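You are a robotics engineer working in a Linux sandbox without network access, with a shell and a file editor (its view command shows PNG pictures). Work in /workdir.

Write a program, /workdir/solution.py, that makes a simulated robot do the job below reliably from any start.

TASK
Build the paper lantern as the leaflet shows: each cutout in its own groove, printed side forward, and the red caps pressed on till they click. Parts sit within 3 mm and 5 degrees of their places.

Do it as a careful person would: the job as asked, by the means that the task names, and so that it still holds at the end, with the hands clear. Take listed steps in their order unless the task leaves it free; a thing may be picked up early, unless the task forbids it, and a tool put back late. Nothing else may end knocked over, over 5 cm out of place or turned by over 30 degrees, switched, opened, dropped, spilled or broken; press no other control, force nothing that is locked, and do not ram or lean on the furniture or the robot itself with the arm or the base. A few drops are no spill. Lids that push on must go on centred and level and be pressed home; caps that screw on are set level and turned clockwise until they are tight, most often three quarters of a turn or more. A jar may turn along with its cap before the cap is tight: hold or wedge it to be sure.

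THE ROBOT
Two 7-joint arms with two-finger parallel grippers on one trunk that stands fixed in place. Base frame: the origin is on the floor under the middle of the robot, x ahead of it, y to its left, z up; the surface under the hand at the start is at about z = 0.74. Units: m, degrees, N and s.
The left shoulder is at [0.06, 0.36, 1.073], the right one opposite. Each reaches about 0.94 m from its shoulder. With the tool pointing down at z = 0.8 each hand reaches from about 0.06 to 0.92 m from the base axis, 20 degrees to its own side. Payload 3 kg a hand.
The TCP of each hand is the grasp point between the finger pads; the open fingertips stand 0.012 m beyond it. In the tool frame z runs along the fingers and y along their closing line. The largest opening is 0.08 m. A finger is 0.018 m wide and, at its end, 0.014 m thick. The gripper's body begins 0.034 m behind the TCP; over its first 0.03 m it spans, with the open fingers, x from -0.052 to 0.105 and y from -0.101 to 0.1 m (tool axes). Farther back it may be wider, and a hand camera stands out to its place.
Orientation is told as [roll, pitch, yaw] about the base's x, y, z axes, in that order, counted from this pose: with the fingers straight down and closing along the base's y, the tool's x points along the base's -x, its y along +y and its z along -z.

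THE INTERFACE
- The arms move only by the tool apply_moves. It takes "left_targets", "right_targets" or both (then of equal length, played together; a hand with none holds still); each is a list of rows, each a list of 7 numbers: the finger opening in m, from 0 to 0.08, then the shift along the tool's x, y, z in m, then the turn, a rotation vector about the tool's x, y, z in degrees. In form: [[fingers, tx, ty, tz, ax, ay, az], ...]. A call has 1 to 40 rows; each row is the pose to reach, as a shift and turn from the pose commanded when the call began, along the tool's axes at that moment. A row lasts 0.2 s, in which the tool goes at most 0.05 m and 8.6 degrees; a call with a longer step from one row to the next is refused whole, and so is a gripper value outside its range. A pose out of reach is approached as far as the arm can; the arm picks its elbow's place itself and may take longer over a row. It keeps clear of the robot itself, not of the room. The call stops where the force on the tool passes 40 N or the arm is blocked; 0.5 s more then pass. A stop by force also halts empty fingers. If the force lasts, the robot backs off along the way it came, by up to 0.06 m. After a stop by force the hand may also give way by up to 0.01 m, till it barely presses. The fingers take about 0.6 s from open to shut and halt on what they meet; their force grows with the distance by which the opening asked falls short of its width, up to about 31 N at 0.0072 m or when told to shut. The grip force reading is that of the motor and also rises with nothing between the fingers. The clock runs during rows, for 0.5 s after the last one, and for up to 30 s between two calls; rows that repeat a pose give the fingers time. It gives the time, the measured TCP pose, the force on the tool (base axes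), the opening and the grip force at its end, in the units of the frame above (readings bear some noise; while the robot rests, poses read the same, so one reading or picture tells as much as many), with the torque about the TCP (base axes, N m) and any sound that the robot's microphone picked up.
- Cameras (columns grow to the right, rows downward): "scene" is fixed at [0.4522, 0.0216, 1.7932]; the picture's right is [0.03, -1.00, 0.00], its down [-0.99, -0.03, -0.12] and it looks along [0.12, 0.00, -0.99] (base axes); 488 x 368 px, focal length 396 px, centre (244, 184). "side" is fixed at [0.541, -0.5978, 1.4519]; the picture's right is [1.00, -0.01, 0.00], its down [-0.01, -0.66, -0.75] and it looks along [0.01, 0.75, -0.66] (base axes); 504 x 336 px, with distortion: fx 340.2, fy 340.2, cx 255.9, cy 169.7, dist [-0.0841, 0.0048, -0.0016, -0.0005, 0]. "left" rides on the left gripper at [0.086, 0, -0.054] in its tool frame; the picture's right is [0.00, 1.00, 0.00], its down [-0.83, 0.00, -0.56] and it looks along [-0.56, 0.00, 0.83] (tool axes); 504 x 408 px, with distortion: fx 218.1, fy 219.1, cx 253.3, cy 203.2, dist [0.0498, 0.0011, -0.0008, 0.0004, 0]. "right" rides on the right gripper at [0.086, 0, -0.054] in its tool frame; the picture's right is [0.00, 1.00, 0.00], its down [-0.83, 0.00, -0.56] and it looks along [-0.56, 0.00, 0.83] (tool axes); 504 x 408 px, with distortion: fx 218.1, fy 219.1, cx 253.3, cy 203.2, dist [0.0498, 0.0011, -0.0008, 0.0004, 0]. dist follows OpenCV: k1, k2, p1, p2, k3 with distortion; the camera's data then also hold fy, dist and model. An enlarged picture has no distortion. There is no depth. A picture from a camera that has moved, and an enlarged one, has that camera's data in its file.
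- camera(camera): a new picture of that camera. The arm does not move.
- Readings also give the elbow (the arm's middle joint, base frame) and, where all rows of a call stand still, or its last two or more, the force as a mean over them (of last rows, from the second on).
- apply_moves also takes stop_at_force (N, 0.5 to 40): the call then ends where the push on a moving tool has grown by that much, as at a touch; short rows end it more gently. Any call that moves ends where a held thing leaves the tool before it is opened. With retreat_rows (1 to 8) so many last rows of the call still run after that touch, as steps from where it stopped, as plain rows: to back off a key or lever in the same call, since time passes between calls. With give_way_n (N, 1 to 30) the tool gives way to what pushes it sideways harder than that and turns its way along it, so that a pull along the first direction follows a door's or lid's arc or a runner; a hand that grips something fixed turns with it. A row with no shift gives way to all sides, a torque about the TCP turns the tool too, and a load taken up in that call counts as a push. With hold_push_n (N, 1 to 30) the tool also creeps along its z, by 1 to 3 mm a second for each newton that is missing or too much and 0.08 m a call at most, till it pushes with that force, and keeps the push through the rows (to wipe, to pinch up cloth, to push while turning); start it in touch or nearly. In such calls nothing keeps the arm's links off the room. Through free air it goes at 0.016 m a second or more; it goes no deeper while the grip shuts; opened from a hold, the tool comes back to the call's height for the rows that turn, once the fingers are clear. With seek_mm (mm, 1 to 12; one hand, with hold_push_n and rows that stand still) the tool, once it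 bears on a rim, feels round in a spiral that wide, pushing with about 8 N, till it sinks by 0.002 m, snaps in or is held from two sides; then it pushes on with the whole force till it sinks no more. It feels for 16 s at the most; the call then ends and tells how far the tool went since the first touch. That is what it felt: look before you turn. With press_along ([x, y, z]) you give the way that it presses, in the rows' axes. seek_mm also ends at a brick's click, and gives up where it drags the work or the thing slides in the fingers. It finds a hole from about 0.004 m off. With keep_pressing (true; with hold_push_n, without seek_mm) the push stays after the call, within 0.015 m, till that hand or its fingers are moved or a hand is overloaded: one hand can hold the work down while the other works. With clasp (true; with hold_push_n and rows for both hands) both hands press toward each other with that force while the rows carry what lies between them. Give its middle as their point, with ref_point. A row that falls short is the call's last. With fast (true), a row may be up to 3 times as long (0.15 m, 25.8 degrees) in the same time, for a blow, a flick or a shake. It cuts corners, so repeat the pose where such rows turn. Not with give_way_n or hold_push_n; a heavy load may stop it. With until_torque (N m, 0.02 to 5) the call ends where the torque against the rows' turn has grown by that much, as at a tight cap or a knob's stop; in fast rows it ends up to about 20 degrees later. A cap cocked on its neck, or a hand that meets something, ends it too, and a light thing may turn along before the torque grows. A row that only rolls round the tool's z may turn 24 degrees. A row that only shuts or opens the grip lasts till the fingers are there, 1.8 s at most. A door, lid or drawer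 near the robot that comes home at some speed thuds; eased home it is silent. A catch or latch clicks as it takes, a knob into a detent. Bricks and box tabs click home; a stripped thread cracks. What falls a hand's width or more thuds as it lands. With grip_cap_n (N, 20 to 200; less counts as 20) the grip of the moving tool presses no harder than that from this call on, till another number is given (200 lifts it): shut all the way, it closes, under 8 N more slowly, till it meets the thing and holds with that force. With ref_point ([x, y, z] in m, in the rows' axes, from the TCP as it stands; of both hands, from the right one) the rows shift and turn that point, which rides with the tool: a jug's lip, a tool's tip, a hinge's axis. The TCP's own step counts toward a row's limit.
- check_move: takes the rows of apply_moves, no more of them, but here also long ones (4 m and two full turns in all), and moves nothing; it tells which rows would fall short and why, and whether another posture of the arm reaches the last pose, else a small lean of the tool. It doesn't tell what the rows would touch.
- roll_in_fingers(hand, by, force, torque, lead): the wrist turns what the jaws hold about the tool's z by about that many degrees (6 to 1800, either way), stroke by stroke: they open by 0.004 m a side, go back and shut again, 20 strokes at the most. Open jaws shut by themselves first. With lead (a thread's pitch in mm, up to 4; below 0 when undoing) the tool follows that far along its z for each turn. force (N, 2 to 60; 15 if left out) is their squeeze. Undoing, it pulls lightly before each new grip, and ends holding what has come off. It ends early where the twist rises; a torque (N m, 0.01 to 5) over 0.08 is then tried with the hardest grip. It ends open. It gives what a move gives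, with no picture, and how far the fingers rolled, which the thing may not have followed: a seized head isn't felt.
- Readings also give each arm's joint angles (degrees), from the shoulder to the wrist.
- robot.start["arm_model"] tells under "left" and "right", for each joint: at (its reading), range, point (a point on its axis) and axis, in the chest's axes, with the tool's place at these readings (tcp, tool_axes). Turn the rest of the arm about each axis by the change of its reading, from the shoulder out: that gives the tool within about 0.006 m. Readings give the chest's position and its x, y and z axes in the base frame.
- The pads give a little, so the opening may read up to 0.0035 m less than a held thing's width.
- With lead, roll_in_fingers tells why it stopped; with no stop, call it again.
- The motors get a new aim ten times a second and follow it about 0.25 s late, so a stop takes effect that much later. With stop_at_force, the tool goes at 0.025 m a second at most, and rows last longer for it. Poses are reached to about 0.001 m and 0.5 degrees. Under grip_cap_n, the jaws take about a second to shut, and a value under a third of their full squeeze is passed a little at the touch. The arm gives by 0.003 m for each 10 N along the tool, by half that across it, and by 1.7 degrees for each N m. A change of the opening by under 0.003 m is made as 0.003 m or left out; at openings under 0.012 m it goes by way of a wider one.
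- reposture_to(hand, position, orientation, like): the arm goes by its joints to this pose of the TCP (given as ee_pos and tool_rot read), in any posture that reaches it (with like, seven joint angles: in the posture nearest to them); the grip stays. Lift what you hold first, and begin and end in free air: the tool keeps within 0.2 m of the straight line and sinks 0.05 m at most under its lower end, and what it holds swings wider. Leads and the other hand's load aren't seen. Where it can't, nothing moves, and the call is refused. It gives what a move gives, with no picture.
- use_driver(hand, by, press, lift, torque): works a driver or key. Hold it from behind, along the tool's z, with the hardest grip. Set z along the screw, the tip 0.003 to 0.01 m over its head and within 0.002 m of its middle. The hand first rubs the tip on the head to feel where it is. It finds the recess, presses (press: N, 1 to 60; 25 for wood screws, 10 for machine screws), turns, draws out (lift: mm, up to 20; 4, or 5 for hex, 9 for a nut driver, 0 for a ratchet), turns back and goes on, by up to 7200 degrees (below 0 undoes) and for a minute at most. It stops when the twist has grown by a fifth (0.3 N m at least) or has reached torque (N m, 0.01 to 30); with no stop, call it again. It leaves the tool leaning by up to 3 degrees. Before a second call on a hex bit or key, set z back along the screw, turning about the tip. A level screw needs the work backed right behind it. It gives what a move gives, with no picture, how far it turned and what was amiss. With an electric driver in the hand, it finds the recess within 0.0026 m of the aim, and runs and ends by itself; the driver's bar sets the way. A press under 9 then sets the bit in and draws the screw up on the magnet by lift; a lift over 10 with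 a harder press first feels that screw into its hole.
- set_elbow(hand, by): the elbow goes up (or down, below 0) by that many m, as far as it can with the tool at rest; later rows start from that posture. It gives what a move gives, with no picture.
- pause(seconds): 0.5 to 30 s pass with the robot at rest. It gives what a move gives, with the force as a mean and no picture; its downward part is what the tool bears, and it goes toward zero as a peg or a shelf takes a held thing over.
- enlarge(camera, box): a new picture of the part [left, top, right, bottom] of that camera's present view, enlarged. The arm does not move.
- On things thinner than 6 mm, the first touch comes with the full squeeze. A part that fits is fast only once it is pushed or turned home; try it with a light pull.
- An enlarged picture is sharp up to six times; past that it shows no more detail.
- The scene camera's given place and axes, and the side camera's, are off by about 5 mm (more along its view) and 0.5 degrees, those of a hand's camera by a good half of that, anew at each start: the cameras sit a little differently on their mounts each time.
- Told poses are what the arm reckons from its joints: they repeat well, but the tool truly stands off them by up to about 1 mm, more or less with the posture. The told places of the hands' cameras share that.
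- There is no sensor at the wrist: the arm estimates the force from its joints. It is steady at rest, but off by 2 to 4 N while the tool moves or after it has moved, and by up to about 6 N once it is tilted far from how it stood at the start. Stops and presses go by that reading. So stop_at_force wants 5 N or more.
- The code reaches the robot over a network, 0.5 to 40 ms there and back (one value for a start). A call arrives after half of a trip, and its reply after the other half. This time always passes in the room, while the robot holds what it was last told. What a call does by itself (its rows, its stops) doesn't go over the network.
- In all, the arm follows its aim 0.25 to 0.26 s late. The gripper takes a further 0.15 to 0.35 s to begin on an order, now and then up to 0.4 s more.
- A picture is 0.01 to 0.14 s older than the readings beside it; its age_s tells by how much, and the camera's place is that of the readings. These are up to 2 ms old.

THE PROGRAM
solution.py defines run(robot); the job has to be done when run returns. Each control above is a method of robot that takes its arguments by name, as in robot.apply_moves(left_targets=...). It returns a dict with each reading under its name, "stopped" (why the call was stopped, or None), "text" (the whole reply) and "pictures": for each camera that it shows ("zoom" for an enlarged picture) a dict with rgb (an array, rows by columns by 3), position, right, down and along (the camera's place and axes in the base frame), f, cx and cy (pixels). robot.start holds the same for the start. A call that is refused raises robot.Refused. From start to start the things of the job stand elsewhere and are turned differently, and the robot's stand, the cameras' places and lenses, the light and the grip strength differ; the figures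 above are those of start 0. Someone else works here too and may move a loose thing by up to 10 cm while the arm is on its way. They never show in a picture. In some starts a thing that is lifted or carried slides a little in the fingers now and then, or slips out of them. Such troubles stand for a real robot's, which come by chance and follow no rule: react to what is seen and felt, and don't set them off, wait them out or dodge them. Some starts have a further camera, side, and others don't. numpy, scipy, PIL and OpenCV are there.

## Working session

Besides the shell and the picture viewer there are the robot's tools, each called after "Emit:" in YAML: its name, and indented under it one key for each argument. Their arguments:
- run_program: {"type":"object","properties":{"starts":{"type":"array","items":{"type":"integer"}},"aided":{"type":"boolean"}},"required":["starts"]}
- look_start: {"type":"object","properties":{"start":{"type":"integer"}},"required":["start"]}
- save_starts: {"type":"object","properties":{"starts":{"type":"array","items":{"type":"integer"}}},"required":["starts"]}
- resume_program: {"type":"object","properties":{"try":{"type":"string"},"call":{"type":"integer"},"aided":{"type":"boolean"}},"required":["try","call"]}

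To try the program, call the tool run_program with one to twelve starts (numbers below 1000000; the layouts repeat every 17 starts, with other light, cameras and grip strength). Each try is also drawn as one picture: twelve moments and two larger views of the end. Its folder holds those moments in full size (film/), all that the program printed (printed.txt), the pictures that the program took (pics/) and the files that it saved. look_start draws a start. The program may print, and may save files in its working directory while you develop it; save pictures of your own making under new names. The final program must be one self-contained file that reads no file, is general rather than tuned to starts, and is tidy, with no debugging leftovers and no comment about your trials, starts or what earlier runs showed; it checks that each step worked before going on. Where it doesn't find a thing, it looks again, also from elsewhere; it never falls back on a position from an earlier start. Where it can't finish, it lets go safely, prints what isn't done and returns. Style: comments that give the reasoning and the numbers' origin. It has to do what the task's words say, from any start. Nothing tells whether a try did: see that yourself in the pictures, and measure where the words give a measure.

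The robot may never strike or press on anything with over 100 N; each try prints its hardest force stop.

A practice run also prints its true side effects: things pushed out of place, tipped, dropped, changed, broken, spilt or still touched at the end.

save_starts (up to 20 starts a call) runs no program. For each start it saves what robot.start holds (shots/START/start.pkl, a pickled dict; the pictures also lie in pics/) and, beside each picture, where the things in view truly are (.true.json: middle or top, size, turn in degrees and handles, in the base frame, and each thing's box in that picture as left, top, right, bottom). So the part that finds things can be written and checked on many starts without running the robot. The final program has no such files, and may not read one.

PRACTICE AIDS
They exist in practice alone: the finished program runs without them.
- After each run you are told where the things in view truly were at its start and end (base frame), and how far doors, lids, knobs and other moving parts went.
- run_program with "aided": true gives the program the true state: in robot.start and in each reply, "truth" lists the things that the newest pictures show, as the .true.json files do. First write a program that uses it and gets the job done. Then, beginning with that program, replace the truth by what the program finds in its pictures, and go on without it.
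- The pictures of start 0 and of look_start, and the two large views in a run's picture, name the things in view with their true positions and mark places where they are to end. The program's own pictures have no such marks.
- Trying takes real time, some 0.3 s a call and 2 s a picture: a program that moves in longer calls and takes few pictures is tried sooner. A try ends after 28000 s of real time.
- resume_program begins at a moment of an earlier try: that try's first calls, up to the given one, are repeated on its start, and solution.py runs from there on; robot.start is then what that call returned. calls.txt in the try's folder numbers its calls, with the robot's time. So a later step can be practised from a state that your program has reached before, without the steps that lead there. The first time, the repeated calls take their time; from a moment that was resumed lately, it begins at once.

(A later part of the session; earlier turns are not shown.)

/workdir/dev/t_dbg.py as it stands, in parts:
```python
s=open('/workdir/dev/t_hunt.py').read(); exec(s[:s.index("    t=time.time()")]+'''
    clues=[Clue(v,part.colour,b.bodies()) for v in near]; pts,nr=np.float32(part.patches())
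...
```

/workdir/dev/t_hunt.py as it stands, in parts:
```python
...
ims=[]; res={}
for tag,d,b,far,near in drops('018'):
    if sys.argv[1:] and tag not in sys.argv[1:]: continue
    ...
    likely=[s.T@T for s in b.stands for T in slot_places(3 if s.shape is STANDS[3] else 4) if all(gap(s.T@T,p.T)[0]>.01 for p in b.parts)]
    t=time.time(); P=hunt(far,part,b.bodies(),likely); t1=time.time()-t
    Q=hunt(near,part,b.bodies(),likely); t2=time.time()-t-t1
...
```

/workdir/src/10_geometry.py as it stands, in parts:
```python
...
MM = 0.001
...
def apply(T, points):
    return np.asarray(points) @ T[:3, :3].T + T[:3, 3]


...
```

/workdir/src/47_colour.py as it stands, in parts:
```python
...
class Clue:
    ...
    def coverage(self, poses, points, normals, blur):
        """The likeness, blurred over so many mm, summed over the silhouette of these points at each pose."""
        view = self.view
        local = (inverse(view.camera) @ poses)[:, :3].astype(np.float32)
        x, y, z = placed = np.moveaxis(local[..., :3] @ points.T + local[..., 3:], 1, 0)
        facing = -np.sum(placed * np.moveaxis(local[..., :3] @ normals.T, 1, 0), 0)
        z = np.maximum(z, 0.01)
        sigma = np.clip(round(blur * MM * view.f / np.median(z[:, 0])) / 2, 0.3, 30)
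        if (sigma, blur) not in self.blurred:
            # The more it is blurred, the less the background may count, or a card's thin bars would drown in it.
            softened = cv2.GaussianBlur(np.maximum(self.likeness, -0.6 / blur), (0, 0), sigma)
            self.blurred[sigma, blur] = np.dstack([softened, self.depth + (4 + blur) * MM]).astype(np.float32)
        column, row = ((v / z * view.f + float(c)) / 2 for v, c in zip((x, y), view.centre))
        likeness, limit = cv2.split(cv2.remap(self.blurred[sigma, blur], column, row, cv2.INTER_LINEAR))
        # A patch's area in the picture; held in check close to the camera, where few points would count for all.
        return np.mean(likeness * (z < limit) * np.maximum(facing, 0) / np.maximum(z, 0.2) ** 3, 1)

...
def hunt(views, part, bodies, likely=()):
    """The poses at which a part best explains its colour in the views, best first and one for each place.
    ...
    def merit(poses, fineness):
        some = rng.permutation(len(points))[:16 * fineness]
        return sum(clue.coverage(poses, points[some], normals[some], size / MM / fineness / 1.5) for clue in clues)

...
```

View /workdir/v/a.png

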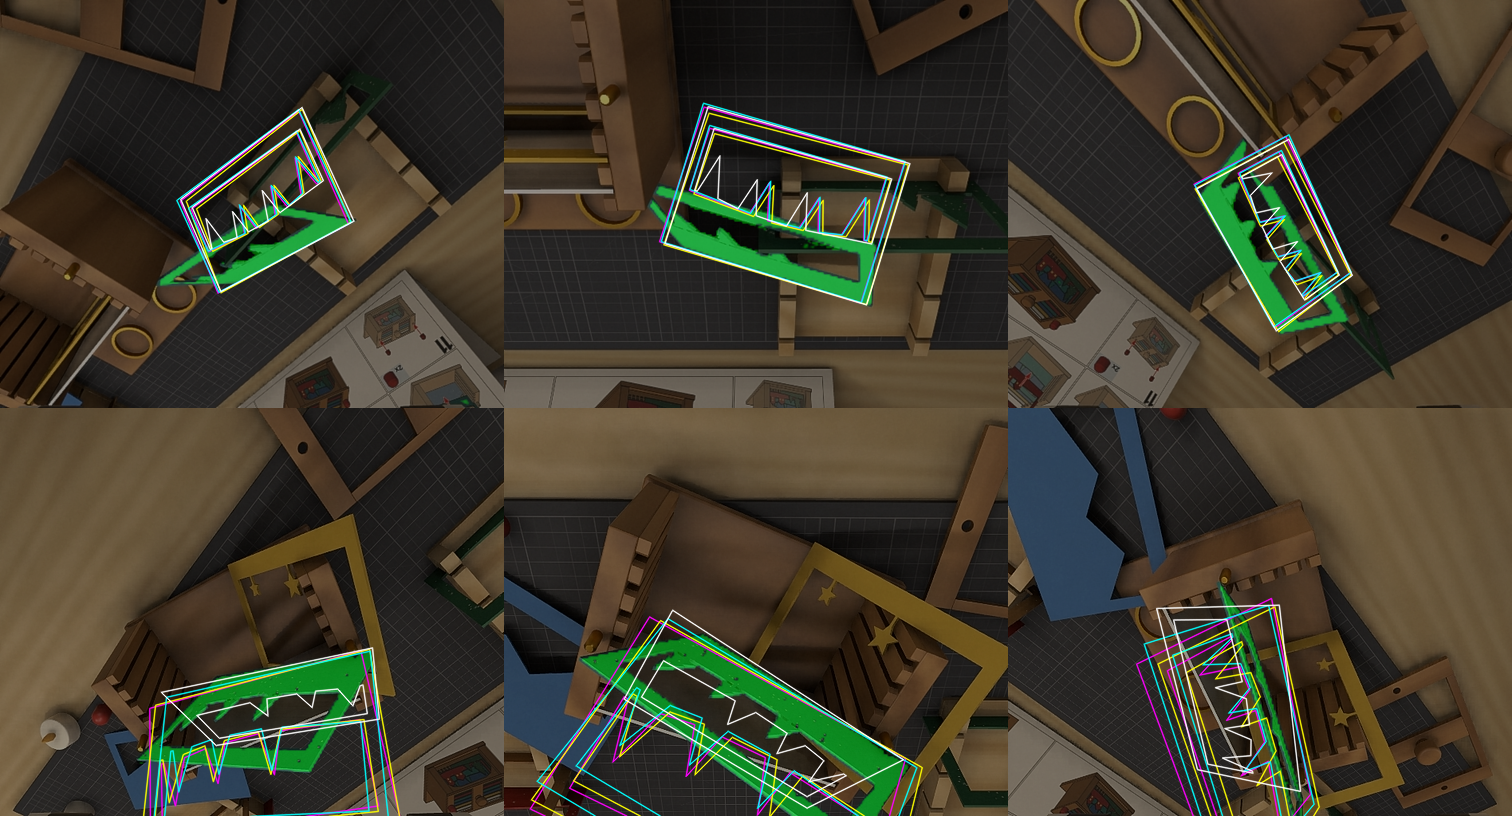

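```bash
cd /workdir; cat > dev/t_var.py <<'E'
s=open('/workdir/dev/t_hunt.py').read(); VAR=sys.argv[1].split(',') if 0 else None
import sys
variants=sys.argv[1].split(','); sys.argv=['x','10.1','4.2','13.1','11.1','14.0','3.0']
exec(s[:s.index("for tag,d,b")])
src=open('/workdir/src/47_colour.py').read()
V={'A':[('-0.6 / blur','-0.3')],
   'B':[('-0.6 / blur','-0.3'),('fineness / 1.5','fineness / 3')],
   'C':[('-0.6 / blur','-0.5'),('fineness / 1.5','fineness / 4')],
   'D':[('np.maximum(self.likeness, -0.6 / blur)','np.maximum(self.likeness, 0)'),('fineness / 1.5','fineness / 3'),
        ('        return np.mean(likeness * (z < limit) * np.maximum(facing, 0) / np.maximum(z, 0.2) ** 3, 1)','        a=np.maximum(facing, 0) / np.maximum(z, 0.2) ** 3*(z<limit)\n        return np.stack([np.mean(likeness*a,1),np.mean(a,1)])'),
        ('        return sum(clue.coverage(poses, points[some], normals[some], size / MM / fineness / 1.5) for clue in clues)'.replace('1.5','3'),'        o,a=sum(clue.coverage(poses, points[some], normals[some], size / MM / fineness / 3) for clue in clues)\n        return o/np.sqrt(a+.05)')],
   'E':[('-0.6 / blur','-0.2'),('fineness / 1.5','fineness / 6')],
}
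cases=[]
exec(s[s.index("for tag,d,b"):s.index("    t=time.time()")]+"    cases.append((tag,part,b.bodies(),likely,near,me,[Clue(v,part.colour,b.bodies()) for v in near]))\n")
_rng=np.random.default_rng
for name in variants:
    t=src
    for a,b in V[name]: assert a in t,a; t=t.replace(a,b)
    exec(t); C=Clue; line=name; t0=time.time()
    for tag,part,bodies,likely,near,me,clues in cases:
        def Clue(v,*a):
            q=C.__new__(C); q.__dict__.update(clues[near.index(v)].__dict__); q.blurred={}; return q
        e=[]
        for seed in range(3):
            np.random.default_rng=lambda s:_rng(seed)
            e.append(round(np.linalg.norm(apply(hunt(near,part,bodies,likely)[0],(0,0,.052))-me[0]['centre'])*1000))
        line+=' %s %s'%(tag,e)
    print(line,'%.0f s'%(time.time()-t0),flush=True)
E
(python dev/t_var.py A,B,E &  python dev/t_var.py C,D; wait)
```

```text
A 10.1 [2, 1, 2] 11.1 [2, 2, 2] 13.1 [1, 1, 3] 14.0 [3, 3, 4] 3.0 [3, 2, 3] 4.2 [2, 1, 1] 78 s
C 10.1 [2, 1, 1] 11.1 [2, 2, 2] 13.1 [2, 2, 7] 14.0 [3, 3, 3] 3.0 [2, 2, 2] 4.2 [1, 1, 1] 78 s
D 10.1 [1, 1, 2] 11.1 [2, 2, 2] 13.1 [1, 2, 4] 14.0 [3, 3, 3] 3.0 [2, 2, 2] 4.2 [2, 1, 1] 71 s
B 10.1 [1, 1, 1] 11.1 [2, 2, 2] 13.1 [4, 3, 2] 14.0 [2, 3, 3] 3.0 [3, 2, 2] 4.2 [2, 1, 1] 76 s
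E 10.1 [1, 1, 1] 11.1 [2, 3, 2] 13.1 [3, 3, 1] 14.0 [3, 4, 4] 3.0 [2, 2, 2] 4.2 [2, 2, 2] 83 s
```

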